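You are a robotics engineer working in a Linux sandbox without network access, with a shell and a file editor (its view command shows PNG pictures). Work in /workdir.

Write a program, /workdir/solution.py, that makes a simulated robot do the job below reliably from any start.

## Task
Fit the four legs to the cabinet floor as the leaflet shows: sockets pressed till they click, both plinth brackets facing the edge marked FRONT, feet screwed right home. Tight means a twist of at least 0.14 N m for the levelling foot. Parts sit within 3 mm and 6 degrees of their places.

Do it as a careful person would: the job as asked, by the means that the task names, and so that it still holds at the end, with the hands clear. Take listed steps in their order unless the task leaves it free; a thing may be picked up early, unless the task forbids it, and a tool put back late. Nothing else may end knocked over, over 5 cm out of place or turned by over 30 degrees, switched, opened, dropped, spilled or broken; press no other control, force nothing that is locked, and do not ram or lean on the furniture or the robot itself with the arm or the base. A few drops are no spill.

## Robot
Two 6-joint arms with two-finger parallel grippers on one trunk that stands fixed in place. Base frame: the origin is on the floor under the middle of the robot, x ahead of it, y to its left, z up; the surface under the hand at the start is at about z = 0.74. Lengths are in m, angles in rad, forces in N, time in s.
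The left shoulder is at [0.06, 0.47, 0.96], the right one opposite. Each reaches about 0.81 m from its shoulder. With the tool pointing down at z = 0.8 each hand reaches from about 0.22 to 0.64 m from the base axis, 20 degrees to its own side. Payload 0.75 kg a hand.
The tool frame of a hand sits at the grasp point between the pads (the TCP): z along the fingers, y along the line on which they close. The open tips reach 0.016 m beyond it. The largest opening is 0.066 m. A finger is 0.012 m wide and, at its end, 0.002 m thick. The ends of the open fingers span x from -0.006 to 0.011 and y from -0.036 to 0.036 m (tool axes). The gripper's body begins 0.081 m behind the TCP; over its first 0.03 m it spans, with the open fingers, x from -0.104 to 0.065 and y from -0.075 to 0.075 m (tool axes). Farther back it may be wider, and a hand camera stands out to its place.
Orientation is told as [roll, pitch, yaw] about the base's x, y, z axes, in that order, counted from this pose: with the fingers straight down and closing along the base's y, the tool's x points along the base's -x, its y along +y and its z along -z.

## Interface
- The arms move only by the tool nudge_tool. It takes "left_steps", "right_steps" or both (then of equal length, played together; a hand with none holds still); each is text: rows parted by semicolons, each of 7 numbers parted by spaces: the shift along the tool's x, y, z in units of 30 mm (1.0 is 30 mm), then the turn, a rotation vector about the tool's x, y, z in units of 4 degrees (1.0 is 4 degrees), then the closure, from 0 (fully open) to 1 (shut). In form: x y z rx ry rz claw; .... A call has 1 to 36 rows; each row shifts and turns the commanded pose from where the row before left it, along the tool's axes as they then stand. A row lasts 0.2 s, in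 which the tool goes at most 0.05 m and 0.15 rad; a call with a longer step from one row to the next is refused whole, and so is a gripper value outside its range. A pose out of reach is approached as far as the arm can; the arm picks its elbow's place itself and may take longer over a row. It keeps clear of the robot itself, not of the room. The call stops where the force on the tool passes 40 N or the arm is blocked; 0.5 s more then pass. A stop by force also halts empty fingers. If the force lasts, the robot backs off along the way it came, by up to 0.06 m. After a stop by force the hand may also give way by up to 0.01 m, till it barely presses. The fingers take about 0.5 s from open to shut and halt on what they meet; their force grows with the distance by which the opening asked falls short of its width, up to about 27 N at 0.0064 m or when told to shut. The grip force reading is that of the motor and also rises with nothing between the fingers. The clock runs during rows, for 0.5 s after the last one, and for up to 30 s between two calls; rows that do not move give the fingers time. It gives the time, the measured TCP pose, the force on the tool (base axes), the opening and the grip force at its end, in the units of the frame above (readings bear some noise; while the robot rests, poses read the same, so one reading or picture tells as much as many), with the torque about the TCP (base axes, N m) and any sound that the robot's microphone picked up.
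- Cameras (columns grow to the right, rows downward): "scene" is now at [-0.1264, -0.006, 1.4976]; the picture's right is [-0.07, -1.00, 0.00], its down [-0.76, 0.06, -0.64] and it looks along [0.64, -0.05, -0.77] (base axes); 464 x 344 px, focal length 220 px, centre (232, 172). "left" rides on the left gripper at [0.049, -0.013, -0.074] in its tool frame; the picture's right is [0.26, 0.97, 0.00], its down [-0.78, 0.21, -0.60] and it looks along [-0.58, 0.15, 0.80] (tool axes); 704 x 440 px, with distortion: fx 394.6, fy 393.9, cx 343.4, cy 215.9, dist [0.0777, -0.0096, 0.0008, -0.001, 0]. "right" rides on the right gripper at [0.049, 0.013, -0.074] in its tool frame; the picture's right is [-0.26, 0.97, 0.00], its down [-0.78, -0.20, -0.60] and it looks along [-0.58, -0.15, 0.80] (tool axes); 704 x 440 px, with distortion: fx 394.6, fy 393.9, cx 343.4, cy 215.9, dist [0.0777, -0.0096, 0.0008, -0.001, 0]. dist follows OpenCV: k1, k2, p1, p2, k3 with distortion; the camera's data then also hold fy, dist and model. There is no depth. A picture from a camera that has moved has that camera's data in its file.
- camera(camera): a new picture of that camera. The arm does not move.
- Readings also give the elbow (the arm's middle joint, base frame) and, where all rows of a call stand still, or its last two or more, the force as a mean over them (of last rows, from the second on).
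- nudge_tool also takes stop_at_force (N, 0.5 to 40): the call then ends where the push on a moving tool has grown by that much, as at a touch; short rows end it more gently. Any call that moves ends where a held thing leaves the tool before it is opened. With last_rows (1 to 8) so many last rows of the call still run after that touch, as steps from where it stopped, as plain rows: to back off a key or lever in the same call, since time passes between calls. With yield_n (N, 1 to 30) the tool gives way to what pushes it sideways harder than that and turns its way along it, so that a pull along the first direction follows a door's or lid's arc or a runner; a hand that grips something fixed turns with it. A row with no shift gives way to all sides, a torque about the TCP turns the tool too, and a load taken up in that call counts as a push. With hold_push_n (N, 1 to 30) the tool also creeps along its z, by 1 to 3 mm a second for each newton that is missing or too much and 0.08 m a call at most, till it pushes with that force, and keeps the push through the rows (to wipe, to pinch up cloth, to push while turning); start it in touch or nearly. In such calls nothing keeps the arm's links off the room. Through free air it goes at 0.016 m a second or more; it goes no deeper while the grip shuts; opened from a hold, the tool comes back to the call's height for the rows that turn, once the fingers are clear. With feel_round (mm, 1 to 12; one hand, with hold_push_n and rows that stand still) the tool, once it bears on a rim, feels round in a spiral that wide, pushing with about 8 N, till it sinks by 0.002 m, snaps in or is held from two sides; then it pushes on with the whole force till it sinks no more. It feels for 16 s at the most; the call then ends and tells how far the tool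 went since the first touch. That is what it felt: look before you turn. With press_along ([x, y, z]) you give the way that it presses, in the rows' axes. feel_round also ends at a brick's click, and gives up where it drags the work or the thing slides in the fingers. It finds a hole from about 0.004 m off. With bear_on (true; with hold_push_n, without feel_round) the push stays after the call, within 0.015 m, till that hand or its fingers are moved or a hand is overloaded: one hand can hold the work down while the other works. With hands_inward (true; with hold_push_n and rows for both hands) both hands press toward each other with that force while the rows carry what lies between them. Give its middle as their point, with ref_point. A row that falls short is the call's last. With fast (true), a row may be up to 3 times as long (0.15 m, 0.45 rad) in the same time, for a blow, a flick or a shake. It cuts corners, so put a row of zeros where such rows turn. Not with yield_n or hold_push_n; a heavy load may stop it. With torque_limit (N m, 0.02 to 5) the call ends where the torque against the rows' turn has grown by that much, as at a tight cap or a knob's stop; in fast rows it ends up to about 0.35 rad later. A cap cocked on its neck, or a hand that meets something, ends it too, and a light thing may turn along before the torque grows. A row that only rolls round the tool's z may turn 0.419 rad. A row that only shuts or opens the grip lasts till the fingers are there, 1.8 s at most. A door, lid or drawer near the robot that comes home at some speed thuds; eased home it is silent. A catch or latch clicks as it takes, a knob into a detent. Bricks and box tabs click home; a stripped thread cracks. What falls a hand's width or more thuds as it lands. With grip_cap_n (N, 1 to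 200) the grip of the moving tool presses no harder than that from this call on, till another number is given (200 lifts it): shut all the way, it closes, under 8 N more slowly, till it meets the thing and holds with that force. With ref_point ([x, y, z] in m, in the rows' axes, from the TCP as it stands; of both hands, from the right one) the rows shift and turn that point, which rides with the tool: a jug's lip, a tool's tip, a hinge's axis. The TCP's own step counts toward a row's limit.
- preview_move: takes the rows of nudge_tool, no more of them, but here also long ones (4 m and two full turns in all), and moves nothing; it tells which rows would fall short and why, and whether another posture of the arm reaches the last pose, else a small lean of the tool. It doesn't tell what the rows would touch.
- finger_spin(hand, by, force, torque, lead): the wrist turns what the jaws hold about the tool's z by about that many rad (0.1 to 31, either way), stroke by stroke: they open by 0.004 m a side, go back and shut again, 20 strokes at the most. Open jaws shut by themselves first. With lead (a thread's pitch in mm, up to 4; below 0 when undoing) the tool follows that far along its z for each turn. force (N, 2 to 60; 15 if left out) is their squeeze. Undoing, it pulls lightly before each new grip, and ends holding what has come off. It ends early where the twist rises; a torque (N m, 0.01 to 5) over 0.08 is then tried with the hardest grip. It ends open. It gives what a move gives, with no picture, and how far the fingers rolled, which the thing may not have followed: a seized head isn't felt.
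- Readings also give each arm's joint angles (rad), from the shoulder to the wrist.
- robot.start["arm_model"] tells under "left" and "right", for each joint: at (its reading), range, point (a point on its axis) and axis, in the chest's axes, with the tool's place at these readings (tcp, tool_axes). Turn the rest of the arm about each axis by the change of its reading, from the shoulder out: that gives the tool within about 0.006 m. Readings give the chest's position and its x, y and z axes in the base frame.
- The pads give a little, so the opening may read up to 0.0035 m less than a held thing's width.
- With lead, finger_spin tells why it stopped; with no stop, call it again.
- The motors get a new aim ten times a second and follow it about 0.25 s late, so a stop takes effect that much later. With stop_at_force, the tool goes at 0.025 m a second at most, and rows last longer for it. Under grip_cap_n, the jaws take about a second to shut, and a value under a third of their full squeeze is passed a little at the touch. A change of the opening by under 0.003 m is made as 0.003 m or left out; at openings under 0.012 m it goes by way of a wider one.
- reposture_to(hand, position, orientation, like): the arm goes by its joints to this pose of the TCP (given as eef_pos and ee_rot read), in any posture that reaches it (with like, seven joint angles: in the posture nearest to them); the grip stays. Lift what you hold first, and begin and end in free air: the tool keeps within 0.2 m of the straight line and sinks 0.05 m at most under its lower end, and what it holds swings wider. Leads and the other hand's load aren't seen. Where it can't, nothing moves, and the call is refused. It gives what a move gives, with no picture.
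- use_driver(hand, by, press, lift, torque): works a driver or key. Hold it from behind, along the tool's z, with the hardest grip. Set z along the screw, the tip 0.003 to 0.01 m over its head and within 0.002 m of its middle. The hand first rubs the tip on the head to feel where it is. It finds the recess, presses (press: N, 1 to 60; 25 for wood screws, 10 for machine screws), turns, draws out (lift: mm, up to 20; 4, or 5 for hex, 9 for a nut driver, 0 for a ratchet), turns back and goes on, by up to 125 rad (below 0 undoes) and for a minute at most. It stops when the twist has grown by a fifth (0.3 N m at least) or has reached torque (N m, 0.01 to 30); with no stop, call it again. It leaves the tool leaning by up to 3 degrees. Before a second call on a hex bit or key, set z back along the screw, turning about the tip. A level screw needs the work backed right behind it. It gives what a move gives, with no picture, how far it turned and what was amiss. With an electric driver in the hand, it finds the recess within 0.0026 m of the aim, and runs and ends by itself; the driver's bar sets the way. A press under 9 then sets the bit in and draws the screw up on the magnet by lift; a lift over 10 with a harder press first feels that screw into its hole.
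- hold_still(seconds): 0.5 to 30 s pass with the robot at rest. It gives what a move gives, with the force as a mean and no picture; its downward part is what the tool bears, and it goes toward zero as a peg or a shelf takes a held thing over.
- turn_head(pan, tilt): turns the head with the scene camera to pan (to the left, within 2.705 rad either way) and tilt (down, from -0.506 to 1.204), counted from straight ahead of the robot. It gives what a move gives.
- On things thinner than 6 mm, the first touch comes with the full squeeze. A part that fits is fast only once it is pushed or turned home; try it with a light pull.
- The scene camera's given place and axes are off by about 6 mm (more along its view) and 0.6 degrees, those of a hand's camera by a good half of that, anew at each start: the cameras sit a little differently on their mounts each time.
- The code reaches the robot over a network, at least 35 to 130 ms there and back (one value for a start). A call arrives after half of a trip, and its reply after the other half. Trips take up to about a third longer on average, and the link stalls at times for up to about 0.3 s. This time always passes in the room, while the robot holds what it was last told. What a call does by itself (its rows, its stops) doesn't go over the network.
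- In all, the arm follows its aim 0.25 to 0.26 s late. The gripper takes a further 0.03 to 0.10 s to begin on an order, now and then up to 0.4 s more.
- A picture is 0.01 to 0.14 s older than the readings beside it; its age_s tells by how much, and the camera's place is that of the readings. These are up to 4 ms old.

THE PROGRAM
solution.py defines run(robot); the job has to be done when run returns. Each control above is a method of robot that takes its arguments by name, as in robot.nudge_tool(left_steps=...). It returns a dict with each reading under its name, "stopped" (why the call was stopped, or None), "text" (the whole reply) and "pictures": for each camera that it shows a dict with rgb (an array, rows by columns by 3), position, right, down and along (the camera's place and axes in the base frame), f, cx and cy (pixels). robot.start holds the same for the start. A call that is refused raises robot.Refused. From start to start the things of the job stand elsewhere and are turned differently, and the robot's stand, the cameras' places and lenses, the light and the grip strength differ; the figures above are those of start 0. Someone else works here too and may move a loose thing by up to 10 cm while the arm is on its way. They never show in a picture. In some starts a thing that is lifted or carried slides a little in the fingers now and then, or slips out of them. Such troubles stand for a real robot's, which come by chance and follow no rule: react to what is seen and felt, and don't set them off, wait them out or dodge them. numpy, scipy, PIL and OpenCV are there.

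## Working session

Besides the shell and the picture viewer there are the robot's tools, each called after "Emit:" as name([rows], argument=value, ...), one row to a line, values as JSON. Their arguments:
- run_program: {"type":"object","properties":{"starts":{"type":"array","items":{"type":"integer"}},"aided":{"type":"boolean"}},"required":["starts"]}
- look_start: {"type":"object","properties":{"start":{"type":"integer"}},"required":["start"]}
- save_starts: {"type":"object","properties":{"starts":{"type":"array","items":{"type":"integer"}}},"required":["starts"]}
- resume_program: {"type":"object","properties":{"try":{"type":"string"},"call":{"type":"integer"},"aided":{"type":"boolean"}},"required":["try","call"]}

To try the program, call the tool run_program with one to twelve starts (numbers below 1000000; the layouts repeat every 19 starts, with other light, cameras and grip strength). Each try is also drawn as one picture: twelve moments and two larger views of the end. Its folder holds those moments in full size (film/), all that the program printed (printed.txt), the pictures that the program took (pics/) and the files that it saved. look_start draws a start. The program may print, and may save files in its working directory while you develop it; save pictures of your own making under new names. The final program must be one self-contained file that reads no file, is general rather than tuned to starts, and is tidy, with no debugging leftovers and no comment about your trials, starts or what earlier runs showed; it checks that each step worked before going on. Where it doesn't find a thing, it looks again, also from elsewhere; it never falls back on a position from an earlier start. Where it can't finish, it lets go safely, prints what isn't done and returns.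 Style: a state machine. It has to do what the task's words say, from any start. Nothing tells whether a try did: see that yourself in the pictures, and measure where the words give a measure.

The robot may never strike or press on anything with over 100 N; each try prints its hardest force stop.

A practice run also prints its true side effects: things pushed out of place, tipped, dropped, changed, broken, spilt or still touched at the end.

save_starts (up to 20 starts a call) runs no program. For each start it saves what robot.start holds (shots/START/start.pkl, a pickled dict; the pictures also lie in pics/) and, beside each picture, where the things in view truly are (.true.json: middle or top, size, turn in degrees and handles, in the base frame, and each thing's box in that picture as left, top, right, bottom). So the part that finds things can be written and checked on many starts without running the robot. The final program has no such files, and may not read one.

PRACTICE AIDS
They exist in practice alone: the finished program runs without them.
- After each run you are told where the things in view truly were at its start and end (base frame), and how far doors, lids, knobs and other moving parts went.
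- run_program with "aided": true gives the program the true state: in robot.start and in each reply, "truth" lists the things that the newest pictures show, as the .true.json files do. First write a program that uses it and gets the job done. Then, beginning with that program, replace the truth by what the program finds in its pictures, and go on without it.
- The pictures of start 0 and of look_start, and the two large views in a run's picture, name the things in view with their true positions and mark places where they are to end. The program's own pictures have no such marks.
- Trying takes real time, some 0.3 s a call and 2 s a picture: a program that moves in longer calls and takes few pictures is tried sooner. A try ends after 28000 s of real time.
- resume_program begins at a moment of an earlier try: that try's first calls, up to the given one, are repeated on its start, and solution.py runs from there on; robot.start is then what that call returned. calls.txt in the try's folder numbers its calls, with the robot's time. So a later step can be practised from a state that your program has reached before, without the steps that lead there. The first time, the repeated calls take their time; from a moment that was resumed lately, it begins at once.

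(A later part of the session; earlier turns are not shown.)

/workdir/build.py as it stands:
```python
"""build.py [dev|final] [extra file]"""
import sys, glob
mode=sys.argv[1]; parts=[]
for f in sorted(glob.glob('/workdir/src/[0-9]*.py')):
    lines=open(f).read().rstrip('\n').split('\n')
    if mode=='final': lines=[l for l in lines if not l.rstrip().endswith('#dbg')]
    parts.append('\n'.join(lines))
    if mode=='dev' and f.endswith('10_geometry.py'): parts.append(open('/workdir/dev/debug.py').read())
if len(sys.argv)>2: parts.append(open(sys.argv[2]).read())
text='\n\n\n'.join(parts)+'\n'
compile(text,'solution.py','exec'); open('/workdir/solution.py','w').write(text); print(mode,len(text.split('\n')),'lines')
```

```bash
cd /workdir && sed -n 300,600p src/70_job.py; cat dev/debug.py
```

```text
            reply = arm.read(self.robot.finger_spin(hand=arm.side, by=2, force=15, torque=TIGHT, lead=1e3 * THREAD_PITCH))
            log("spun", f6(gap(self.bench.floor @ foot.place @ self.grip, arm.pose)))  #dbg
            arm.grip(FULL_OPENING)
            stops = stops + 1 if "twist" in (reply["stopped"] or "") else 0
            if stops == 2:
                break
        foot.fast, foot.proud = stops == 2, 0.0
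        self.let_go(arm)
        return self.inspect

    def return_floor(self):
        """Pushes the floor back to where it lay, with two fingertips on its front edge."""
        arm, bench = self.arms[int(self.origin[1, 3] < 0)], self.bench
        self.travel(arm, view_for(arm, FLOOR_VIEWS[0], bench.floor[:3, 3]))
        self.track_floor(arm, arm.look())
        floor = bench.floor
        way = moved(inverse(floor), self.origin[:3, 3])
        if way[0] > 0.04:
            way[0] -= 0.015
            way[1] = np.clip(way[1], -0.15 * way[0], 0.15 * way[0])

            def pusher(offset, tilt):
                return floor @ tool_at(np.add((-FLOOR_HALF[0], 0, -0.009), offset), 0, tilt * DEG) @ frame(-FINGERTIP)

            start = pusher((-0.016, 0, 0), 4)
            self.travel(arm, raised(start, 0.035))
            arm.line_up(start, FINGERTIP, (0.016, 0.006, 0), 0)
            arm.follow(pusher((0, 0, 0), 4), pusher(way * (1, 1, 0), 4 + 150 * way[0]), speed=0.04)
            pushed = moved(inverse(floor) @ arm.pose, FINGERTIP) + (FLOOR_HALF[0], 0, 0)
            bench.survey.loosen(8, 4, floor @ frame(pushed))
            arm.move(shifted(arm.pose, (-0.012, 0, 0.01)), shifted(arm.pose, (-0.012, 0, 0.04)), speed=0.08)
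        return self.square_brackets

    def square_brackets(self):
        """The brackets turn freely on their tubes: two fingertips on the plate set each square to the front."""
        for arm, leg in zip(self.arms, FRONT_LEGS):
            bracket = self.bench.fitted(BRACKET, leg)
            for _ in range(4):
                off = self.side_view(bracket)
                bracket.fast = off is not None and abs(off[5]) < 2 * DEG
                if bracket.fast:
                    break
                face = bracket.pose @ tool_at((BRACKET.corners[:, 0].min(), 0, 0.007), 0, 30 * DEG) @ frame(-FINGERTIP)
                ahead = self.bench.floor[:3, 0]
                arm.grip(0.034)
                arm.move(shifted(face, -0.03 * ahead))
                for distance in (0.02, 0.014):
                    arm.move(shifted(face, -distance * ahead))
                arm.follow(shifted(face, 0.004 * ahead), speed=0.02)
                log("squared", f6(gap(face, arm.pose)), arm.force)  #dbg
                arm.follow(shifted(face, -0.02 * ahead), speed=0.04)
                arm.grip(FULL_OPENING)
        return None

    def recover(self):
        """Opens the hand that has lost its part, and goes looking for that."""
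        self.holding = False
        self.trouble = [self.last_held, self.arm.pose[:3, 3]]
        self.setback("a %s slipped out" % self.part.kind.name)
        self.arm.grip(FULL_OPENING)
        for spot in self.trouble:
            self.bench.forget(spot, 0.1)
        return self.search

    # Steps that the states share

    def open_legs(self, kind):
        return [leg for leg in kind.legs if not self.bench.fitted(kind, leg) and (self.drawn or leg in FRONT_LEGS)]

    def routes(self, kind, without=()):
        return Routes(self.arms, self.bench.terrain(without=without), kind, self.bench.floor, self.open_legs(kind))

    def lose(self, part, why):
        """Gives up what was known round a part that is not as expected."""
        self.setback(why)
        self.trouble, part.leg = [part.middle], None
        self.bench.forget(part.middle, 0.4 if part.racked else 0.12)
        self.bench.pockets = [] if part.racked else self.bench.pockets
        return self.search

    def overview(self):
        """A picture of the head camera and the floor's pose in it; the head turns till it is found."""
        for pan, tilt in (None, None), (0, 0.85), (0.25, 0.7), (-0.25, 1.0):
            if pan is not None:
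                self.robot.turn_head(pan=pan, tilt=tilt)
            picture = Picture(self.robot.camera(camera="scene")["pictures"]["scene"])
            floor = find_floor(picture)
            if floor is not None:
                return picture, floor
        raise Stuck("the cabinet floor was not found")

    def track_floor(self, arm, picture):
        """Measures the floor in the arm's picture. If it is not there, it is sought from farther off, and False returned."""
        bench = self.bench
        bench.survey.loosen(2, 0.6)
        if bench.sight_floor(arm, picture):
            return True
        self.setback("the floor is not where it was")
        self.travel(arm, view_for(arm, PARKED))
        bench.survey.loosen(15, 3, self.overview()[1])
        for view in FLOOR_VIEWS[:2]:
            self.travel(arm, raised(view_for(arm, view, bench.floor[:3, 3]), 0.04))
            again = arm.look()
            again.screens = picture.screens
            bench.sight_floor(arm, again)
        return False

    def park(self, arm):
        parked = view_for(arm, PARKED)
        if arm.claw < 1 and (abs(arm.pose[1, 3]) < 0.3 or arm.pose[2, 3] < 0.93):
            arm.move(*way_over(arm, parked, self.bench.terrain(0.016), HAND, EMPTY_HEIGHT))

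    def travel(self, arm, target):
        """Takes an arm over everything to the target, after the other one has made way."""
        self.park(self.arms[arm is self.arms[0]])
        if apart(arm.pose, target) < 0.03 and np.linalg.norm(gap(arm.pose, target)[3:]) < 10 * DEG:
            arrived = arm.move(target)
        else:
            arrived = arm.move(*way_over(arm, target, self.bench.terrain(0.016), self.bulk(), 0 if self.holding else EMPTY_HEIGHT))
        self.check_hold()
        if not arrived:
            self.setback("the %s arm was stopped on its way" % arm.side)
            arm.move(raised(arm.pose, 0.04))
            self.travel(arm, target)

    def viewpoint(self, part, grip):
        """Where the open hand stands clear above a part, and has it in full view."""
        target = part.pose @ grip
        rise = moved(part.pose, part.kind.corners)[:, 2].max() + 0.016 - moved(target, HAND)[:, 2].min()
        view = target @ frame((0.012, 0, -rise))
        view = raised(view, target[2, 3] + rise - view[2, 3])
        return raised(view, max(0.014 - self.bench.terrain().clearance(view, HAND), 0))

    def close_on(self, arm, part, grip, squeeze=FULL_SQUEEZE):
        """Comes down round a part and shuts the fingers; if they do not find it, they open and rise again."""
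        target = part.pose @ grip
        arm.move(raised(target, 0.014), speed=0.1)
        if apart(arm.pose, raised(target, 0.014)) < 0.009:
            arm.line_up(target, PAD, (0.005, 0, 0, 0, 0), 0.002)
        log("close_on", f6(gap(target, arm.pose)))  #dbg
        if apart(arm.pose, target) < 0.005:
            arm.grip(0, squeeze)
            if -0.004 < arm.opening - part.kind.width < 0.002:
                return True
        arm.grip(FULL_OPENING)
        arm.move(raised(arm.pose, 0.05), speed=0.1)
        return False

    def take_hold(self, part, arm=None, squeeze=FULL_SQUEEZE):
        """Grips a fitted part as uprightly as an arm can; a foot dead on its axis, for turning."""
        kind, bench = part.kind, self.bench
        grips = np.array([tool_at((0, 0, 0.005), turn * DEG) for turn in ALL_ROUND]) if kind is FOOT else kind.grips
        terrain = bench.terrain(without=[part])
        costs = {one: effort(one, part.pose @ grips, terrain) + 2 * kind.misfit(grips) for one in ([arm] if arm else self.arms)}
        self.arm = arm = min(costs, key=lambda one: costs[one].min())
        self.grip = grips[costs[arm].argmin()]
        if costs[arm].min() == np.inf:
            raise Stuck("a fitted %s is out of reach" % kind.name)
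        for _ in range(3):
            self.travel(arm, self.lookout(self.viewpoint(bench.placed(part), self.grip), part.place))
            if self.track_floor(arm, arm.look()):
                self.travel(arm, self.viewpoint(bench.placed(part), self.grip))
                if self.close_on(arm, part, self.grip, squeeze):
                    return True
        return False

    def let_go(self, arm):
        self.holding = False
        arm.grip(FULL_OPENING)
        arm.move(raised(arm.pose, 0.025), speed=0.08)

    def check_hold(self):
        if self.holding and self.arm.opening < self.part.kind.width - 0.008:
            raise Dropped
        self.last_held = self.arm.pose[:3, 3] if self.holding else None

    def above_place(self):
        return raised(self.bench.floor @ self.place @ self.grip, 0.02 + (self.part.kind.lead if self.leg else 0))

    def lookout(self, above, place):
        """A pose near the given one from where the camera can well measure a place on the floor."""
        arm, terrain, rated = self.arm, self.bench.terrain(), []
        for turn in (0, 30, -30, 60, -60, 90, -90):
            turned = frame(above[:3, 3], exp_rot(turn * DEG * UP) @ above[:3, :3])
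            back = unit(turned[:3, 0] * (1, 1, 0))
            for behind, aside in np.mgrid[0:0.17:0.04, -0.04:0.05:0.04].reshape(2, -1).T:
                view = arm.within_reach(shifted(turned, behind * back + aside * np.cross(UP, back)), 0.96)
                view = raised(view, max(0.012 - terrain.clearance(view, self.bulk()), 0))
                cost = 10 * apart(view, above) + abs(turn) / 20 + effort(arm, view[None], terrain)[0] / 5
                if cost < min([entry[0] for entry in rated], default=np.inf):
                    cost += self.bench.blur(self.past_part(arm.sited(arm.lens, view)), place[:3, 3])
                rated.append((cost, turn, view))
        cost, turn, view = min(rated, key=lambda entry: entry[0])
        log("lookout", round(cost, 1), turn, round(apart(view, above), 3))  #dbg
        return view

    def past_part(self, picture):
        if self.holding:
            picture.screens.append((self.part.kind.shape, inverse(self.arm.mount) @ inverse(self.grip), 0.002))
        return picture

    def bulk(self):
        """Points on the hand and on what it holds."""
        return np.vstack([HAND, moved(inverse(self.grip), self.part.kind.corners)]) if self.holding else HAND

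    def feasible(self):
        tool = self.bench.floor @ self.place @ self.grip
        return effort(self.arm, tool[None], self.bench.terrain())[0] + (self.part.kind.misfit(self.grip) if self.leg else 0) < np.inf

    def measure_grip(self, picture):
        """Finds how the part lies between the fingers; it may have slid along them or swung round their line."""
        arm, kind = self.arm, self.part.kind
        pads = transport(self.grip @ frame(PAD))
        turn = transport(frame(kind.centre))[:, 5] * (4 if kind is BRACKET else 1) * DEG
        for wider in (1, 3):
            sigma = np.r_[2.5e-3 * wider, 0.7e-3, 2.5e-3 * wider, 1 * DEG, 3 * DEG * wider, 0.5 * DEG]
            doubt = pads @ np.diag(sigma ** 2) @ pads.T + np.outer(turn, turn)
            fit = locate(picture, kind.shape, inverse(arm.mount) @ inverse(self.grip), doubt, 1500 * wider)
            log("held", kind.name, round(fit.match, 2), int(fit.support), f6(gap(inverse(self.grip), arm.mount @ fit.pose)), arm.opening)  #dbg
            if fit.match > 0.7:
                break
        shot(picture, "held", [(kind.shape, fit.pose)])  #dbg
        if fit.match > 0.5:
            self.grip = inverse(arm.mount @ fit.pose)

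    def seek(self, mouth):
        """Brings the part down on the mouth of its seat, and circles it there under a light push till it has sunk in."""
        arm, kind = self.arm, self.part.kind
        tip = moved(inverse(self.grip), (0, 0, kind.corners[:, 2].min()))
        arm.line_up(mouth @ self.grip, tip, [0.011, 0.008, 0.005] + [0.003] * 5, 0.0011)
        self.check_hold()
        arm.anchor(0.75)
        arm.follow(raised(mouth @ self.grip, -0.001))
        depth = 0.0
        for radius, turn, push in CIRCLES:
            ring = ring_points(radius / 1e3, np.arange(8) * np.pi / 4)
            arm.press(*[mouth @ upright(x, y, -0.001 - max(depth, 0), turn * kind.yaw_doubt) @ self.grip
                        for x, y in [(0, 0), *ring, (0, 0)]], push=push)
            self.check_hold()
            depth = -self.height_over(mouth @ self.grip)
            if depth > min(0.3 * kind.lead, 0.008):
                return True
        return False

    def height_over(self, target):
        height = self.arm.pose[2, 3] - target[2, 3]
        log("height", f6(np.r_[self.arm.pose[:3, 3] - target[:3, 3], gap(target, self.arm.pose)[3:]]), self.arm.force, self.arm.clicks)  #dbg
        return height

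    def bear_down(self, kind, target, clicks):
        """Presses harder and harder till a socket clicks, or another part is all the way down."""
        arm = self.arm
        for push in kind.pushes:
            steady = arm.press(raised(target, max(arm.pose[2, 3] - target[2, 3] - 0.004, 0)), push=push)
            down = self.height_over(target) < 0.002
            if not steady or (arm.clicks > clicks if kind is SOCKET else down):
                break
        arm.press(target)
        return down or arm.clicks > clicks

    def side_view(self, part):
        """Looks at a fitted part from the front, and notes how proud it stands. Gives the twist
        by which it is off its place, or None if it is not there."""
        bench = self.bench
        arm = self.arms[part.leg[1] < 0]
        for offset, tilt in ((-0.075, 0, 0.05), 20), ((-0.05, 0.02 * arm.sign, 0.06), 10), ((-0.09, -0.02 * arm.sign, 0.06), 15):
            view = bench.floor @ on_leg(part.leg, part.place[2, 3] + part.kind.centre[2]) @ tool_at(offset, 0, tilt * DEG)
            view = arm.within_reach(view, 0.95)
            self.travel(arm, raised(view, max(0.012 - bench.terrain().clearance(view, HAND), 0)))
            picture = arm.look()
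            if bench.blur(picture, part.place[:3, 3]) > 10 or self.track_floor(arm, picture):
                fit = bench.examine(picture, bench.placed(part), 1.5, 10 if part.kind is BRACKET else 1, height=5)
                log("side", part.kind.name, round(fit.match, 2), int(fit.support), f6(gap(part.pose, fit.seen)))  #dbg
                shot(picture, "side", [(part.kind.shape, fit.pose)])  #dbg
                if fit.match > 0.55 and fit.support > 40:
                    off = gap(bench.floor @ part.place, fit.seen)
                    part.proud = off[2] * (off[2] > 0.003)
                    return off
        return None

    def withdraw(self):
        """Sets down what is held, and takes both hands clear."""
        if self.holding:
            self.place = inverse(self.bench.floor) @ self.part.pose
            self.set_down()
        for arm in self.arms:
            if arm.claw > 0:
                self.let_go(arm)
        for arm in self.arms if self.bench else []:
            self.park(arm)

    def report(self):
        undone = ["%s of the %s %s leg" % (kind.name, "front" if leg[0] < 0 else "back", "left" if leg[1] > 0 else "right")
                  for kind in KINDS for leg in kind.legs if not (self.bench and getattr(self.bench.fitted(kind, leg), "fast", False))]
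        print("Not done: " + ", ".join(undone) if undone else "All four legs are fitted.")


def run(robot):
    robot = Tap(robot)  #dbg
    Job(robot).run()
# development-only helpers, prepended to dev builds
import time, pickle, os, traceback
np.set_printoptions(precision=4,suppress=True,linewidth=200)
_LOG=[None]; _N=[0]; _SHOTS=[True]
def f6(t): return np.round(np.asarray(t)*np.r_[[1e3]*3,[1/DEG]*3],1).tolist()
def xyz(p): return [round(p[0,3],4),round(p[1,3],4),round(p[2,3],4),round(yaw_of(p)/DEG,1),round(lean_of(p)/DEG,1)]
def log(*a):
    if _LOG[0] is not None:
        _LOG[0].write(' '.join(str(x) for x in a).replace('np.float64','')+'\n'); _LOG[0].flush()
def shot(pic,tag,items):
    if _LOG[0] is None or not _SHOTS[0]: return
    im=(255*(pic.rgb/255.)**0.6).astype(np.uint8)
    for shape,pose in items:
        o=Outline(pic,shape,pose)
        for p,s in zip(o.pixels,o.sides): cv2.circle(im,(int(p[0]*16),int(p[1]*16)),12,(255,0,0) if s else (0,255,255),-1,cv2.LINE_AA,4)
    k=0
    while os.path.exists('v%03d_%s%s.jpg'%(_N[0],tag,k or '')): k+=1
    cv2.imwrite('v%03d_%s%s.jpg'%(_N[0],tag,k or ''),im[::-1,::-1,::-1] if pic.size[0]>500 else im[...,::-1])
def keep(tag,obj):
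    if _LOG[0] is not None: pickle.dump(obj,open('k%03d_%s.pkl'%(_N[0],tag),'wb'))
def plain(pic): return dict(rgb=pic.rgb.astype(np.uint8),focal=pic.focal,centre=pic.centre,dist=pic.dist,pose=pic.pose)
class Tap:
    def __init__(s,robot):
        s.r=robot; s.start=robot.start; s.Refused=robot.Refused; s.truth=robot.start.get('truth'); s.t0=time.time()
        _LOG[0]=open('log.txt','w'); cv2.setNumThreads(1)
        with open('raw.pkl','wb') as f: pickle.dump(('start',{},{**{x:v for x,v in s.start.items() if x not in('pictures','truth')},'pictures':{h:{**p,'rgb':p['rgb'][:2,:2]} for h,p in (s.start.get('pictures') or {}).items()}}),f)
    def __getattr__(s,name):
        def call(**k):
            t=time.time(); r=getattr(s.r,name)(**k); _N[0]+=1
            if r.get('truth'): s.truth=r['truth']
            with open('raw.pkl','ab') as f: pickle.dump((name,k,{x:v for x,v in r.items() if x not in('pictures','truth')}),f)
            extra=[l for l in r['text'].split('\n') if not any(l.startswith(x) for x in ('left_','right_','time_s','chest','head pan','truth','stops so far')) and 'joints allow' not in l]
            a=' '.join('%s=%s'%(x,v if not x.endswith('steps') else len(v.split(';'))) for x,v in k.items())
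            h='left' if 'left_steps' in k or k.get('hand')=='left' else 'right'
            if name=='camera': log('#%d'%_N[0],'cam',a,[l for l in extra if l.startswith('heard')] or '')
            else: log('#%d'%_N[0],'t=%s/%d/%d'%(r.get('time_s'),time.time()-s.t0,time.process_time()),name[:6],a,*[r.get(h+x) for x in('_eef_pos','_wrist_force','_opening')],' '.join(extra)[:300])
            return r
        return call

import io
def _named(): return {**{k.name:k for k in KINDS},'FLOOR':FLOOR,'LEAFLET':LEAFLET,'POCKET':POCKET,**{'c'+c.__name__:c for c in (Job,Arm,Bench,Survey,Part,Picture)}}
def snapshot(job):
    names={id(v):k for k,v in _named().items()}; cls=(Job,Arm,Bench,Survey,Part,Picture); seen={}
    def enc(o):
        if id(o) in names and not isinstance(o,(int,float,str)): return ('@',names[id(o)])
        if isinstance(o,cls):
            if id(o) in seen: return ('&',seen[id(o)])
            seen[id(o)]=n=len(seen); return ('#',n,'c'+type(o).__name__,{k:enc(v) for k,v in o.__dict__.items() if k not in('rgb','channels','screens','first')})
        if isinstance(o,list): return ('[',[enc(v) for v in o])
        if isinstance(o,tuple): return ('(',[enc(v) for v in o])
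        return ('=',o)
    return enc(job)
def restore(data):
    names=_named(); seen={}
    def dec(e):
        if e[0]=='@': return names[e[1]]
        if e[0]=='&': return seen[e[1]]
        if e[0]=='#':
            o=seen[e[1]]=object.__new__(names[e[2]])
            for k,v in e[3].items(): setattr(o,k,dec(v))
            return o
        if e[0]=='[': return [dec(v) for v in e[1]]
        if e[0]=='(': return tuple(dec(v) for v in e[1])
        return e[1]
    return dec(data)
def revive_job(robot,run,call):
    state,data=pickle.load(open('/workdir/runs/%s/k%03d_job.pkl'%(run,call),'rb')); job=restore(data); job.robot=robot; _N[0]=call
    for arm in job.arms: arm.robot=robot
    return job,getattr(job,state)
def advance(job,state,until):
    for a in job.arms: a.load=STILL
    while state and state.__name__!=until:
        log('== STATE',state.__name__)
        try: state=state()
        except Dropped: state=job.recover
    return state
```

```bash
cd /workdir && python3 build.py dev && cat lg.py && df -h /workdir | tail -1 && du -sh runs && nproc
```

```text
dev 2001 lines
"""lg.py run start [from_call [to_call]] [-a] [-g regex] : condensed log"""
import sys,re,glob
a=[x for x in sys.argv[1:]]; g=None
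if '-g' in a: i=a.index('-g'); g=a[i+1]; del a[i:i+2]
full='-a' in a; tr='-t' in a; a=[x for x in a if x not in('-a','-t')]
d=glob.glob('/workdir/runs/%03d_start%s'%(int(a[0]),a[1]))[0]; lo=int(a[2]) if len(a)>2 else 0; hi=int(a[3]) if len(a)>3 else 99999
n=0; out=[]
for l in open(d+'/log.txt'):
    l=l.rstrip().replace('(','').replace(')','').replace(', ',' ').replace('-0.0 ','0 ').replace(' 0.0 ',' 0 ')
    if l.startswith('#'):
        n=int(l.split()[0][1:])
        if not full and not any(w in l for w in ('stopped','heard','short','finger_','commanded')) or ' cam ' in l: continue
        l=re.sub(r't=([\d.]+)/\d+/\d+',r'\1s',l).replace('nudge_ ','').replace('_steps','')
    elif l.startswith('truth') and not tr: continue
    elif l.startswith('== STATE'): l='==%d %s'%(n,l[9:])
    if lo<=n<=hi and (g is None or re.search(g,l)): out.append((('%d '%n) if g and l[0] not in '#=' else '')+l[:330])
print('\n'.join(out))
/dev/vda        252G  3.3G   78G   5% /
1.6G	runs
2
```

Emit:
run_program(starts=[25,26,27,28,29,30,31,32,33,34,35,36])

```text
start 25: the program ran to its end; ended at 1391 s after 819 calls; force stops 1, the hardest at 47 N; side effects: none; picture: runs/037_start25/film.png
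truly, at the start (base frame, m): cabinet floor middle [0.581, -0.011, 0.749], turned -95.0 degrees; leg tube middle [0.491, -0.279, 0.788], turned -111.0 degrees; leg tube middle [0.561, -0.307, 0.788], turned -111.0 degrees; leg tube middle [0.631, -0.334, 0.788], turned -111.0 degrees; leg tube middle [0.701, -0.362, 0.788], turned -111.0 degrees; plinth bracket middle [0.668, 0.238, 0.748], turned -88.0 degrees; plinth bracket middle [0.679, 0.397, 0.748], turned -140.0 degrees; leg socket middle [0.435, 0.259, 0.76], turned -77.0 degrees; levelling foot middle [0.461, -0.358, 0.767], turned -111.0 degrees; leg socket middle [0.41, 0.354, 0.76], turned -118.0 degrees; levelling foot middle [0.53, -0.385, 0.767], turned -111.0 degrees; leg socket middle [0.546, 0.269, 0.76], turned -104.0 degrees; levelling foot middle [0.6, -0.413, 0.767], turned -111.0 degrees; leg socket middle [0.564, 0.388, 0.76], turned -103.0 degrees; levelling foot middle [0.67, -0.44, 0.767], turned -111.0 degrees
truly, at the end (base frame, m): cabinet floor middle [0.494, 0.007, 0.749], turned -88.0 degrees; leg tube middle [0.413, -0.13, 0.807], turned -88.0 degrees; leg tube middle [0.582, -0.125, 0.806], turned -88.0 degrees; leg tube middle [0.405, 0.139, 0.807], turned -88.0 degrees; leg tube middle [0.575, 0.144, 0.806], turned 3.0 degrees; plinth bracket middle [0.405, -0.131, 0.806], turned -88.0 degrees; plinth bracket middle [0.397, 0.139, 0.806], turned -88.0 degrees; leg socket middle [0.413, -0.13, 0.768], turned -88.0 degrees; levelling foot middle [0.413, -0.13, 0.842], turned -88.0 degrees; leg socket middle [0.575, 0.144, 0.767], turned -88.0 degrees; levelling foot middle [0.582, -0.125, 0.842], turned -87.0 degrees; leg socket middle [0.405, 0.139, 0.768], turned -88.0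 degrees; levelling foot middle [0.405, 0.139, 0.842], turned -59.0 degrees; leg socket middle [0.583, -0.125, 0.767], turned 92.0 degrees; levelling foot middle [0.575, 0.144, 0.842], turned -26.0 degrees; leg rack middle [0.58, -0.36, 0.754], turned -112.0 degrees
All four legs are fitted.

start 26: the program ran to its end; ended at 1691 s after 929 calls; force stops 0; side effects: none; picture: runs/037_start26/film.png
truly, at the start (base frame, m): cabinet floor middle [0.537, -0.022, 0.749], turned -98.0 degrees; leg tube middle [0.419, -0.285, 0.788], turned -99.0 degrees; leg tube middle [0.493, -0.297, 0.788], turned -99.0 degrees; leg tube middle [0.567, -0.309, 0.788], turned -99.0 degrees; leg tube middle [0.641, -0.322, 0.788], turned -99.0 degrees; plinth bracket middle [0.743, 0.262, 0.748], turned -75.0 degrees; plinth bracket middle [0.669, 0.291, 0.748], turned -111.0 degrees; leg socket middle [0.443, 0.24, 0.76], turned -67.0 degrees; levelling foot middle [0.405, -0.368, 0.767], turned -99.0 degrees; leg socket middle [0.433, 0.365, 0.76], turned -82.0 degrees; levelling foot middle [0.479, -0.38, 0.767], turned -99.0 degrees; leg socket middle [0.556, 0.236, 0.76], turned -107.0 degrees; levelling foot middle [0.553, -0.392, 0.767], turned -99.0 degrees; leg socket middle [0.532, 0.339, 0.76], turned -90.0 degrees; levelling foot middle [0.627, -0.404, 0.767], turned -99.0 degrees; leg rack middle [0.523, -0.345, 0.754], turned -99.0 degrees
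truly, at the end (base frame, m): cabinet floor middle [0.505, -0.007, 0.749], turned -90.0 degrees; leg tube middle [0.419, -0.141, 0.806], turned -91.0 degrees; leg tube middle [0.589, -0.142, 0.806], turned -90.0 degrees; leg tube middle [0.421, 0.129, 0.806], turned -1.0 degrees; leg tube middle [0.591, 0.128, 0.806], turned 1.0 degrees; plinth bracket middle [0.41, -0.141, 0.806], turned -92.0 degrees; plinth bracket middle [0.412, 0.129, 0.806], turned -92.0 degrees; leg socket middle [0.419, -0.141, 0.768], turned -90.0 degrees; levelling foot middle [0.419, -0.141, 0.842], turned -61.0 degrees; leg socket middle [0.589, -0.142, 0.767], turned 90.0 degrees; levelling foot middle [0.589, -0.142, 0.842], turned -60.0 degrees; leg socket middle [0.421, 0.129, 0.767], turned -90.0 degrees; levelling foot middle [0.421, 0.129, 0.842], turned -31.0 degrees; leg socket middle [0.591, 0.128, 0.767], turned -90.0 degrees; levelling foot middle [0.591, 0.128, 0.842], turned -29.0 degrees; leg rack middle [0.522, -0.345, 0.754], turned -100.0 degrees
Setback: a tube did not enter its seat
Setback: a tube did not enter its seat
Setback: a tube did not enter its seat
Setback: a tube did not enter its seat
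Setback: a foot is not right home
All four legs are fitted.

start 27: the program ran to its end; ended at 744 s after 489 calls; force stops 0; side effects: none; picture: runs/037_start27/film.png
truly, at the start (base frame, m): cabinet floor middle [0.486, -0.068, 0.749], turned -80.0 degrees; leg tube middle [0.436, -0.343, 0.788], turned -97.0 degrees; leg tube middle [0.511, -0.352, 0.788], turned -97.0 degrees; leg tube middle [0.585, -0.362, 0.788], turned -97.0 degrees; leg tube middle [0.659, -0.372, 0.788], turned -97.0 degrees; plinth bracket middle [0.606, 0.205, 0.748], turned -87.0 degrees; plinth bracket middle [0.722, 0.278, 0.748], turned -121.0 degrees; leg socket middle [0.385, 0.206, 0.76], turned -60.0 degrees; levelling foot middle [0.425, -0.426, 0.767], turned -97.0 degrees; leg socket middle [0.39, 0.32, 0.76], turned -130.0 degrees; levelling foot middle [0.5, -0.436, 0.767], turned -97.0 degrees; leg socket middle [0.518, 0.192, 0.76], turned -106.0 degrees; levelling foot middle [0.574, -0.445, 0.767], turned -97.0 degrees; leg socket middle [0.498, 0.304, 0.76], turned -86.0 degrees; levelling foot middle [0.649, -0.455, 0.767], turned -97.0 degrees; leg rack middle [0.542, -0.399, 0.754], turned -97.0 degrees
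truly, at the end (base frame, m): cabinet floor middle [0.413, -0.037, 0.749], turned -81.0 degrees; leg tube middle [0.436, -0.343, 0.788], turned -97.0 degrees; leg tube middle [0.511, -0.352, 0.788], turned -97.0 degrees; leg tube middle [0.585, -0.362, 0.788], turned -97.0 degrees; leg tube middle [0.659, -0.372, 0.788], turned -97.0 degrees; plinth bracket middle [0.606, 0.205, 0.748], turned -87.0 degrees; plinth bracket middle [0.722, 0.278, 0.748], turned -121.0 degrees; leg socket middle [0.351, -0.184, 0.768], turned -81.0 degrees; levelling foot middle [0.425, -0.426, 0.767], turned -97.0 degrees; leg socket middle [0.39, 0.32, 0.76], turned -130.0 degrees; levelling foot middle [0.5, -0.436, 0.767], turned -97.0 degrees; leg socket middle [0.307, 0.082, 0.768], turned -81.0 degrees; levelling foot middle [0.574, -0.445, 0.767], turned -97.0 degrees; leg socket middle [0.496, 0.267, 0.76], turned -91.0 degrees; levelling foot middle [0.649, -0.455, 0.767], turned -97.0 degrees; leg rack middle [0.542, -0.399, 0.754], turned -97.0 degrees
Setback: the fingers did not get hold of a socket
Setback: the fingers did not get hold of a socket
Setback: a socket is not where it was
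Setback: the fingers did not get hold of a socket
Setback: the fingers did not get hold of a socket
Setback: the fingers did not get hold of a socket
Setback: the fingers did not get hold of a socket
Setback: the fingers did not get hold of a socket
Setback: the fingers did not get hold of a socket
Setback: the fingers did not get hold of a socket
Setback: the fingers did not get hold of a socket
Setback: the fingers did not get hold of a socket
Setback: the fingers did not get hold of a socket
Setback: the fingers did not get hold of a socket
Setback: the fingers did not get hold of a socket
Setback: the fingers did not get hold of a socket
Setback: the fingers did not get hold of a socket
Setback: the fingers did not get hold of a socket
Setback: the fingers did not get hold of a socket
Setback: the fingers did not get hold of a socket
Setback: the fingers did not get hold of a socket
Setback: the fingers did not get hold of a socket
Setback: the fingers did not get hold of a socket
Setback: the fingers did not get hold of a socket
Setback: the fingers did not get hold of a socket
Setback: the fingers did not get hold of a socket
Setback: the fingers did not get hold of a socket
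Setback: the fingers did not get hold of a socket
Setback: the fingers did not get hold of a socket
Setback: the fingers did not get hold of a socket
Setback: the fingers did not get hold of a socket
Stopping: too many setbacks
Not done: socket of the back left leg, socket of the back right leg, tube of the front left leg, tube of the front right leg, tube of the back left leg, tube of the back right leg, bracket of the front left leg, bracket of the front right leg, foot of the front left leg, foot of the front right leg, foot of the back left leg, foot of the back right leg

start 28: the program ran to its end; ended at 1497 s after 870 calls; force stops 0; side effects: none; picture: runs/037_start28/film.png
truly, at the start (base frame, m): cabinet floor middle [0.572, 0.023, 0.749], turned -92.0 degrees; leg tube middle [0.419, -0.235, 0.788], turned -86.0 degrees; leg tube middle [0.494, -0.23, 0.788], turned -86.0 degrees; leg tube middle [0.569, -0.226, 0.788], turned -86.0 degrees; leg tube middle [0.644, -0.221, 0.788], turned -86.0 degrees; plinth bracket middle [0.707, 0.278, 0.748], turned -63.0 degrees; plinth bracket middle [0.731, 0.378, 0.748], turned -120.0 degrees; leg socket middle [0.441, 0.278, 0.76], turned -83.0 degrees; levelling foot middle [0.424, -0.319, 0.767], turned -86.0 degrees; leg socket middle [0.429, 0.375, 0.76], turned -79.0 degrees; levelling foot middle [0.499, -0.314, 0.767], turned -86.0 degrees; leg socket middle [0.548, 0.259, 0.76], turned -80.0 degrees; levelling foot middle [0.574, -0.31, 0.767], turned -86.0 degrees; leg socket middle [0.551, 0.385, 0.76], turned -57.0 degrees; levelling foot middle [0.649, -0.305, 0.767], turned -86.0 degrees
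truly, at the end (base frame, m): cabinet floor middle [0.537, 0.004, 0.749], turned -91.0 degrees; leg tube middle [0.449, -0.129, 0.807], turned -90.0 degrees; leg tube middle [0.619, -0.133, 0.806], turned -93.0 degrees; leg tube middle [0.455, 0.141, 0.806], turned -1.0 degrees; leg tube middle [0.625, 0.137, 0.806], turned -1.0 degrees; plinth bracket middle [0.441, -0.129, 0.806], turned -91.0 degrees; plinth bracket middle [0.447, 0.141, 0.806], turned -91.0 degrees; leg socket middle [0.45, -0.129, 0.768], turned -91.0 degrees; levelling foot middle [0.449, -0.129, 0.842], turned -60.0 degrees; leg socket middle [0.625, 0.137, 0.767], turned -91.0 degrees; levelling foot middle [0.619, -0.133, 0.842], turned -63.0 degrees; leg socket middle [0.455, 0.141, 0.767], turned -91.0 degrees; levelling foot middle [0.455, 0.141, 0.842], turned -31.0 degrees; leg socket middle [0.62, -0.133, 0.767], turned 89.0 degrees; levelling foot middle [0.625, 0.137, 0.842], turned -30.0 degrees; leg rack middle [0.532, -0.27, 0.754], turned -87.0 degrees
Setback: a socket is not where it was
Setback: the fingers did not get hold of a bracket
Setback: the fingers did not get hold of a bracket
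Setback: the fingers did not get hold of a bracket
All four legs are fitted.

start 29: the program ran to its end; ended at 994 s after 612 calls; force stops 0; side effects: cl tube3 on the floor; picture: runs/037_start29/film.png
truly, at the start (base frame, m): cabinet floor middle [0.56, -0.017, 0.749], turned -81.0 degrees; leg tube middle [0.461, -0.318, 0.788], turned -94.0 degrees; leg tube middle [0.536, -0.323, 0.788], turned -94.0 degrees; leg tube middle [0.61, -0.328, 0.788], turned -94.0 degrees; leg tube middle [0.685, -0.333, 0.788], turned -94.0 degrees; plinth bracket middle [0.69, 0.247, 0.748], turned -66.0 degrees; plinth bracket middle [0.753, 0.352, 0.748], turned -102.0 degrees; leg socket middle [0.44, 0.259, 0.76], turned -99.0 degrees; levelling foot middle [0.455, -0.402, 0.767], turned -94.0 degrees; leg socket middle [0.45, 0.349, 0.76], turned -98.0 degrees; levelling foot middle [0.53, -0.407, 0.767], turned -94.0 degrees; leg socket middle [0.556, 0.236, 0.76], turned -93.0 degrees; levelling foot middle [0.605, -0.412, 0.767], turned -94.0 degrees; leg socket middle [0.556, 0.392, 0.76], turned -90.0 degrees; levelling foot middle [0.68, -0.417, 0.767], turned -94.0 degrees
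truly, at the end (base frame, m): cabinet floor middle [0.425, 0.004, 0.749], turned -89.0 degrees; leg tube middle [0.341, -0.132, 0.807], turned -89.0 degrees; leg tube middle [0.511, -0.13, 0.806], turned -90.0 degrees; leg tube middle [0.338, 0.138, 0.807], turned 2.0 degrees; plinth bracket middle [0.69, 0.247, 0.748], turned -66.0 degrees; plinth bracket middle [0.753, 0.352, 0.748], turned -102.0 degrees; leg socket middle [0.341, -0.132, 0.768], turned -89.0 degrees; levelling foot middle [0.455, -0.402, 0.767], turned -94.0 degrees; leg socket middle [0.508, 0.14, 0.767], turned -89.0 degrees; levelling foot middle [0.53, -0.407, 0.767], turned -94.0 degrees; leg socket middle [0.338, 0.138, 0.768], turned -89.0 degrees; levelling foot middle [0.605, -0.412, 0.767], turned -94.0 degrees; leg socket middle [0.511, -0.13, 0.767], turned 91.0 degrees; levelling foot middle [0.68, -0.417, 0.767], turned -94.0 degrees; leg rack middle [0.57, -0.368, 0.754], turned -94.0 degrees
Setback: a socket slipped out
Setback: a tube slipped out
Setback: a tube did not enter its seat
Setback: a tube did not enter its seat
Setback: a tube did not enter its seat
Setback: a tube did not enter its seat
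Setback: a tube did not enter its seat
Setback: a tube slipped out
Stopping: not found: tube
Not done: tube of the back left leg, bracket of the front left leg, bracket of the front right leg, foot of the front left leg, foot of the front right leg, foot of the back left leg, foot of the back right leg

start 30: the program ran to its end; ended at 1463 s after 831 calls; force stops 0; side effects: none; picture: runs/037_start30/film.png
truly, at the start (base frame, m): cabinet floor middle [0.553, 0.003, 0.749], turned -100.0 degrees; leg tube middle [0.407, -0.298, 0.788], turned -92.0 degrees; leg tube middle [0.482, -0.301, 0.788], turned -92.0 degrees; leg tube middle [0.557, -0.304, 0.788], turned -92.0 degrees; leg tube middle [0.632, -0.307, 0.788], turned -92.0 degrees; plinth bracket middle [0.684, 0.272, 0.748], turned -69.0 degrees; plinth bracket middle [0.702, 0.353, 0.748], turned -125.0 degrees; leg socket middle [0.414, 0.275, 0.76], turned -91.0 degrees; levelling foot middle [0.404, -0.382, 0.767], turned -92.0 degrees; leg socket middle [0.417, 0.371, 0.76], turned -84.0 degrees; levelling foot middle [0.479, -0.385, 0.767], turned -92.0 degrees; leg socket middle [0.562, 0.257, 0.76], turned -81.0 degrees; levelling foot middle [0.554, -0.388, 0.767], turned -92.0 degrees; leg socket middle [0.566, 0.378, 0.76], turned -51.0 degrees; levelling foot middle [0.629, -0.391, 0.767], turned -92.0 degrees; leg rack middle [0.518, -0.345, 0.754], turned -92.0 degrees
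truly, at the end (base frame, m): cabinet floor middle [0.518, 0.016, 0.749], turned -89.0 degrees; leg tube middle [0.436, -0.121, 0.806], turned -89.0 degrees; leg tube middle [0.606, -0.117, 0.806], turned -88.0 degrees; leg tube middle [0.43, 0.149, 0.807], turned 0.0 degrees; leg tube middle [0.6, 0.153, 0.807], turned 2.0 degrees; plinth bracket middle [0.428, -0.121, 0.806], turned -89.0 degrees; plinth bracket middle [0.421, 0.149, 0.806], turned -91.0 degrees; leg socket middle [0.436, -0.121, 0.767], turned -89.0 degrees; levelling foot middle [0.436, -0.121, 0.842], turned -59.0 degrees; leg socket middle [0.6, 0.153, 0.768], turned -89.0 degrees; levelling foot middle [0.606, -0.117, 0.842], turned -58.0 degrees; leg socket middle [0.43, 0.148, 0.768], turned -89.0 degrees; levelling foot middle [0.43, 0.149, 0.842], turned -30.0 degrees; leg socket middle [0.606, -0.117, 0.767], turned 91.0 degrees; levelling foot middle [0.6, 0.152, 0.842], turned -28.0 degrees; leg rack middle [0.517, -0.345, 0.754], turned -92.0 degrees
Setback: the fingers did not get hold of a socket
Setback: the fingers did not get hold of a tube
All four legs are fitted.

start 31: the program ran to its end; ended at 1358 s after 789 calls; force stops 0; side effects: none; picture: runs/037_start31/film.png
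truly, at the start (base frame, m): cabinet floor middle [0.416, -0.03, 0.749], turned -89.0 degrees; leg tube middle [0.391, -0.291, 0.788], turned -93.0 degrees; leg tube middle [0.465, -0.295, 0.788], turned -93.0 degrees; leg tube middle [0.54, -0.3, 0.788], turned -93.0 degrees; leg tube middle [0.615, -0.304, 0.788], turned -93.0 degrees; plinth bracket middle [0.697, 0.174, 0.748], turned -97.0 degrees; plinth bracket middle [0.707, 0.303, 0.748], turned -140.0 degrees; leg socket middle [0.356, 0.271, 0.76], turned -73.0 degrees; levelling foot middle [0.385, -0.375, 0.767], turned -93.0 degrees; leg socket middle [0.317, 0.369, 0.76], turned -121.0 degrees; levelling foot middle [0.46, -0.379, 0.767], turned -93.0 degrees; leg socket middle [0.479, 0.245, 0.76], turned -87.0 degrees; levelling foot middle [0.535, -0.384, 0.767], turned -93.0 degrees; leg socket middle [0.426, 0.362, 0.76], turned -90.0 degrees; levelling foot middle [0.61, -0.388, 0.767], turned -93.0 degrees
truly, at the end (base frame, m): cabinet floor middle [0.409, -0.032, 0.749], turned -87.0 degrees; leg tube middle [0.331, -0.172, 0.806], turned -87.0 degrees; leg tube middle [0.501, -0.163, 0.806], turned -86.0 degrees; leg tube middle [0.317, 0.098, 0.806], turned -87.0 degrees; leg tube middle [0.487, 0.107, 0.807], turned 3.0 degrees; plinth bracket middle [0.322, -0.172, 0.806], turned -87.0 degrees; plinth bracket middle [0.309, 0.098, 0.806], turned -87.0 degrees; leg socket middle [0.331, -0.172, 0.767], turned 93.0 degrees; levelling foot middle [0.331, -0.172, 0.842], turned -57.0 degrees; leg socket middle [0.501, -0.163, 0.767], turned 93.0 degrees; levelling foot middle [0.501, -0.163, 0.842], turned -56.0 degrees; leg socket middle [0.317, 0.098, 0.768], turned -87.0 degrees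; levelling foot middle [0.317, 0.098, 0.842], turned -27.0 degrees; leg socket middle [0.487, 0.107, 0.768], turned -87.0 degrees; levelling foot middle [0.487, 0.107, 0.842], turned -28.0 degrees; leg rack middle [0.5, -0.339, 0.754], turned -93.0 degrees
All four legs are fitted.

start 32: the program ran to its end; ended at 1415 s after 832 calls; force stops 0; side effects: none; picture: runs/037_start32/film.png
truly, at the start (base frame, m): cabinet floor middle [0.521, -0.013, 0.749], turned -84.0 degrees; leg tube middle [0.436, -0.287, 0.788], turned -88.0 degrees; leg tube middle [0.511, -0.285, 0.788], turned -88.0 degrees; leg tube middle [0.586, -0.283, 0.788], turned -88.0 degrees; leg tube middle [0.661, -0.281, 0.788], turned -88.0 degrees; plinth bracket middle [0.646, 0.238, 0.748], turned -72.0 degrees; plinth bracket middle [0.669, 0.318, 0.748], turned -118.0 degrees; leg socket middle [0.405, 0.249, 0.76], turned -84.0 degrees; levelling foot middle [0.438, -0.371, 0.767], turned -88.0 degrees; leg socket middle [0.425, 0.366, 0.76], turned -81.0 degrees; levelling foot middle [0.513, -0.369, 0.767], turned -88.0 degrees; leg socket middle [0.55, 0.245, 0.76], turned -82.0 degrees; levelling foot middle [0.588, -0.367, 0.767], turned -88.0 degrees; leg socket middle [0.556, 0.364, 0.76], turned -75.0 degrees; levelling foot middle [0.663, -0.365, 0.767], turned -88.0 degrees; leg rack middle [0.549, -0.326, 0.754], turned -88.0 degrees
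truly, at the end (base frame, m): cabinet floor middle [0.483, 0.001, 0.749], turned -89.0 degrees; leg tube middle [0.4, -0.134, 0.807], turned -89.0 degrees; leg tube middle [0.57, -0.133, 0.807], turned -91.0 degrees; leg tube middle [0.397, 0.135, 0.807], turned 1.0 degrees; leg tube middle [0.567, 0.137, 0.806], turned 1.0 degrees; plinth bracket middle [0.389, 0.136, 0.806], turned -89.0 degrees; plinth bracket middle [0.392, -0.134, 0.806], turned -89.0 degrees; leg socket middle [0.4, -0.135, 0.768], turned -89.0 degrees; levelling foot middle [0.4, -0.135, 0.842], turned -59.0 degrees; leg socket middle [0.567, 0.137, 0.768], turned -89.0 degrees; levelling foot middle [0.57, -0.133, 0.842], turned -61.0 degrees; leg socket middle [0.397, 0.136, 0.768], turned -89.0 degrees; levelling foot middle [0.397, 0.135, 0.842], turned -29.0 degrees; leg socket middle [0.57, -0.133, 0.768], turned 91.0 degrees; levelling foot middle [0.567, 0.137, 0.842], turned -29.0 degrees; leg rack middle [0.548, -0.327, 0.754], turned -88.0 degrees
Setback: a socket is not where it was
All four legs are fitted.

start 33: the program ran to its end; ended at 1426 s after 843 calls; force stops 0; side effects: none; picture: runs/037_start33/film.png
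truly, at the start (base frame, m): cabinet floor middle [0.549, -0.006, 0.749], turned -88.0 degrees; leg tube middle [0.448, -0.319, 0.788], turned -94.0 degrees; leg tube middle [0.522, -0.325, 0.788], turned -94.0 degrees; leg tube middle [0.597, -0.33, 0.788], turned -94.0 degrees; leg tube middle [0.672, -0.336, 0.788], turned -94.0 degrees; plinth bracket middle [0.644, 0.27, 0.748], turned -84.0 degrees; plinth bracket middle [0.693, 0.398, 0.748], turned -151.0 degrees; leg socket middle [0.411, 0.26, 0.76], turned -60.0 degrees; levelling foot middle [0.442, -0.403, 0.767], turned -94.0 degrees; leg socket middle [0.416, 0.358, 0.76], turned -81.0 degrees; levelling foot middle [0.516, -0.409, 0.767], turned -94.0 degrees; leg socket middle [0.521, 0.259, 0.76], turned -110.0 degrees; levelling foot middle [0.591, -0.414, 0.767], turned -94.0 degrees; leg socket middle [0.523, 0.353, 0.76], turned -78.0 degrees; levelling foot middle [0.666, -0.419, 0.767], turned -94.0 degrees; leg rack middle [0.557, -0.369, 0.754], turned -94.0 degrees
truly, at the end (base frame, m): cabinet floor middle [0.515, 0.009, 0.749], turned -90.0 degrees; leg tube middle [0.43, -0.126, 0.806], turned -90.0 degrees; leg tube middle [0.599, -0.126, 0.806], turned -90.0 degrees; leg tube middle [0.43, 0.144, 0.806], turned 0.0 degrees; leg tube middle [0.599, 0.145, 0.806], turned 1.0 degrees; plinth bracket middle [0.422, 0.144, 0.806], turned -90.0 degrees; plinth bracket middle [0.422, -0.126, 0.806], turned -90.0 degrees; leg socket middle [0.43, -0.126, 0.767], turned -90.0 degrees; levelling foot middle [0.43, -0.126, 0.842], turned -59.0 degrees; leg socket middle [0.599, 0.145, 0.767], turned -90.0 degrees; levelling foot middle [0.599, -0.126, 0.842], turned -60.0 degrees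; leg socket middle [0.429, 0.144, 0.767], turned -90.0 degrees; levelling foot middle [0.43, 0.144, 0.842], turned -30.0 degrees; leg socket middle [0.6, -0.125, 0.767], turned 90.0 degrees; levelling foot middle [0.599, 0.145, 0.842], turned -28.0 degrees; leg rack middle [0.555, -0.369, 0.754], turned -94.0 degrees
Setback: a tube is not right home
All four legs are fitted.

start 34: the program ran to its end; ended at 1463 s after 827 calls; force stops 0; side effects: none; picture: runs/037_start34/film.png
truly, at the start (base frame, m): cabinet floor middle [0.523, -0.035, 0.749], turned -91.0 degrees; leg tube middle [0.488, -0.329, 0.788], turned -79.0 degrees; leg tube middle [0.562, -0.314, 0.788], turned -79.0 degrees; leg tube middle [0.635, -0.299, 0.788], turned -79.0 degrees; leg tube middle [0.709, -0.284, 0.788], turned -79.0 degrees; plinth bracket middle [0.665, 0.225, 0.748], turned -32.0 degrees; plinth bracket middle [0.634, 0.355, 0.748], turned -140.0 degrees; leg socket middle [0.421, 0.223, 0.76], turned -105.0 degrees; levelling foot middle [0.505, -0.411, 0.767], turned -79.0 degrees; leg socket middle [0.406, 0.347, 0.76], turned -99.0 degrees; levelling foot middle [0.578, -0.396, 0.767], turned -79.0 degrees; leg socket middle [0.543, 0.227, 0.76], turned -87.0 degrees; levelling foot middle [0.652, -0.381, 0.767], turned -79.0 degrees; leg socket middle [0.534, 0.407, 0.76], turned -47.0 degrees; levelling foot middle [0.725, -0.367, 0.767], turned -79.0 degrees
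truly, at the end (base frame, m): cabinet floor middle [0.487, -0.004, 0.749], turned -90.0 degrees; leg tube middle [0.402, -0.14, 0.807], turned -90.0 degrees; leg tube middle [0.572, -0.139, 0.806], turned -89.0 degrees; leg tube middle [0.401, 0.13, 0.807], turned -1.0 degrees; leg tube middle [0.571, 0.131, 0.806], turned 0.0 degrees; plinth bracket middle [0.394, -0.14, 0.806], turned -90.0 degrees; plinth bracket middle [0.393, 0.129, 0.806], turned -89.0 degrees; leg socket middle [0.402, -0.14, 0.768], turned -90.0 degrees; levelling foot middle [0.402, -0.14, 0.842], turned -30.0 degrees; leg socket middle [0.571, 0.131, 0.767], turned -90.0 degrees; levelling foot middle [0.572, -0.139, 0.842], turned -59.0 degrees; leg socket middle [0.401, 0.13, 0.768], turned -90.0 degrees; levelling foot middle [0.401, 0.13, 0.842], turned -31.0 degrees; leg socket middle [0.572, -0.139, 0.767], turned 90.0 degrees; levelling foot middle [0.571, 0.131, 0.842], turned 0.0 degrees; leg rack middle [0.604, -0.349, 0.754], turned -79.0 degrees
Setback: a socket is not where it was
Setback: the fingers did not get hold of a bracket
Setback: the fingers did not get hold of a bracket
All four legs are fitted.

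start 35: the program ran to its end; ended at 1391 s after 817 calls; force stops 0; side effects: none; picture: runs/037_start35/film.png
truly, at the start (base frame, m): cabinet floor middle [0.563, -0.007, 0.749], turned -78.0 degrees; leg tube middle [0.467, -0.335, 0.788], turned -84.0 degrees; leg tube middle [0.542, -0.327, 0.788], turned -84.0 degrees; leg tube middle [0.616, -0.32, 0.788], turned -84.0 degrees; leg tube middle [0.691, -0.312, 0.788], turned -84.0 degrees; plinth bracket middle [0.66, 0.25, 0.748], turned -82.0 degrees; plinth bracket middle [0.693, 0.345, 0.748], turned -135.0 degrees; leg socket middle [0.433, 0.256, 0.76], turned -79.0 degrees; levelling foot middle [0.476, -0.418, 0.767], turned -84.0 degrees; leg socket middle [0.437, 0.381, 0.76], turned -80.0 degrees; levelling foot middle [0.55, -0.411, 0.767], turned -84.0 degrees; leg socket middle [0.561, 0.257, 0.76], turned -79.0 degrees; levelling foot middle [0.625, -0.403, 0.767], turned -84.0 degrees; leg socket middle [0.542, 0.386, 0.76], turned -77.0 degrees; levelling foot middle [0.7, -0.396, 0.767], turned -84.0 degrees; leg rack middle [0.583, -0.365, 0.754], turned -84.0 degrees
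truly, at the end (base frame, m): cabinet floor middle [0.525, 0.007, 0.749], turned -89.0 degrees; leg tube middle [0.443, -0.13, 0.807], turned -89.0 degrees; leg tube middle [0.613, -0.127, 0.806], turned -89.0 degrees; leg tube middle [0.438, 0.139, 0.807], turned 1.0 degrees; leg tube middle [0.607, 0.143, 0.806], turned 1.0 degrees; plinth bracket middle [0.43, 0.139, 0.806], turned -88.0 degrees; plinth bracket middle [0.435, -0.13, 0.806], turned -89.0 degrees; leg socket middle [0.443, -0.13, 0.768], turned -89.0 degrees; levelling foot middle [0.443, -0.13, 0.842], turned -29.0 degrees; leg socket middle [0.608, 0.143, 0.768], turned -89.0 degrees; levelling foot middle [0.613, -0.127, 0.842], turned -51.0 degrees; leg socket middle [0.438, 0.14, 0.768], turned -89.0 degrees; levelling foot middle [0.438, 0.139, 0.842], turned -29.0 degrees; leg socket middle [0.613, -0.127, 0.767], turned 91.0 degrees; levelling foot middle [0.607, 0.143, 0.842], turned -29.0 degrees; leg rack middle [0.582, -0.365, 0.754], turned -84.0 degrees
Setback: a socket is not where it was
All four legs are fitted.

start 36: the program ran to its end; ended at 1441 s after 848 calls; force stops 0; side effects: none; picture: runs/037_start36/film.png
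truly, at the start (base frame, m): cabinet floor middle [0.549, -0.035, 0.749], turned -92.0 degrees; leg tube middle [0.467, -0.308, 0.788], turned -99.0 degrees; leg tube middle [0.541, -0.32, 0.788], turned -99.0 degrees; leg tube middle [0.615, -0.332, 0.788], turned -99.0 degrees; leg tube middle [0.689, -0.343, 0.788], turned -99.0 degrees; plinth bracket middle [0.712, 0.277, 0.748], turned -70.0 degrees; plinth bracket middle [0.672, 0.404, 0.748], turned -117.0 degrees; leg socket middle [0.459, 0.222, 0.76], turned -98.0 degrees; levelling foot middle [0.454, -0.391, 0.767], turned -99.0 degrees; leg socket middle [0.455, 0.336, 0.76], turned -87.0 degrees; levelling foot middle [0.528, -0.403, 0.767], turned -99.0 degrees; leg socket middle [0.575, 0.227, 0.76], turned -107.0 degrees; levelling foot middle [0.602, -0.414, 0.767], turned -99.0 degrees; leg socket middle [0.569, 0.336, 0.76], turned -78.0 degrees; levelling foot middle [0.676, -0.426, 0.767], turned -99.0 degrees; leg rack middle [0.572, -0.367, 0.754], turned -99.0 degrees
truly, at the end (base frame, m): cabinet floor middle [0.514, 0.0, 0.749], turned -89.0 degrees; leg tube middle [0.431, -0.136, 0.806], turned -89.0 degrees; leg tube middle [0.601, -0.133, 0.806], turned -89.0 degrees; leg tube middle [0.427, 0.134, 0.807], turned 0.0 degrees; leg tube middle [0.597, 0.137, 0.807], turned 1.0 degrees; plinth bracket middle [0.423, -0.136, 0.806], turned -89.0 degrees; plinth bracket middle [0.419, 0.134, 0.806], turned -89.0 degrees; leg socket middle [0.427, 0.134, 0.768], turned -89.0 degrees; levelling foot middle [0.431, -0.136, 0.842], turned -59.0 degrees; leg socket middle [0.597, 0.137, 0.768], turned -89.0 degrees; levelling foot middle [0.601, -0.133, 0.842], turned -58.0 degrees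; leg socket middle [0.431, -0.136, 0.767], turned -89.0 degrees; levelling foot middle [0.427, 0.134, 0.842], turned -30.0 degrees; leg socket middle [0.601, -0.133, 0.767], turned 91.0 degrees; levelling foot middle [0.597, 0.137, 0.842], turned -14.0 degrees; leg rack middle [0.57, -0.366, 0.754], turned -99.0 degrees
Setback: a foot slipped out
All four legs are fitted.
```

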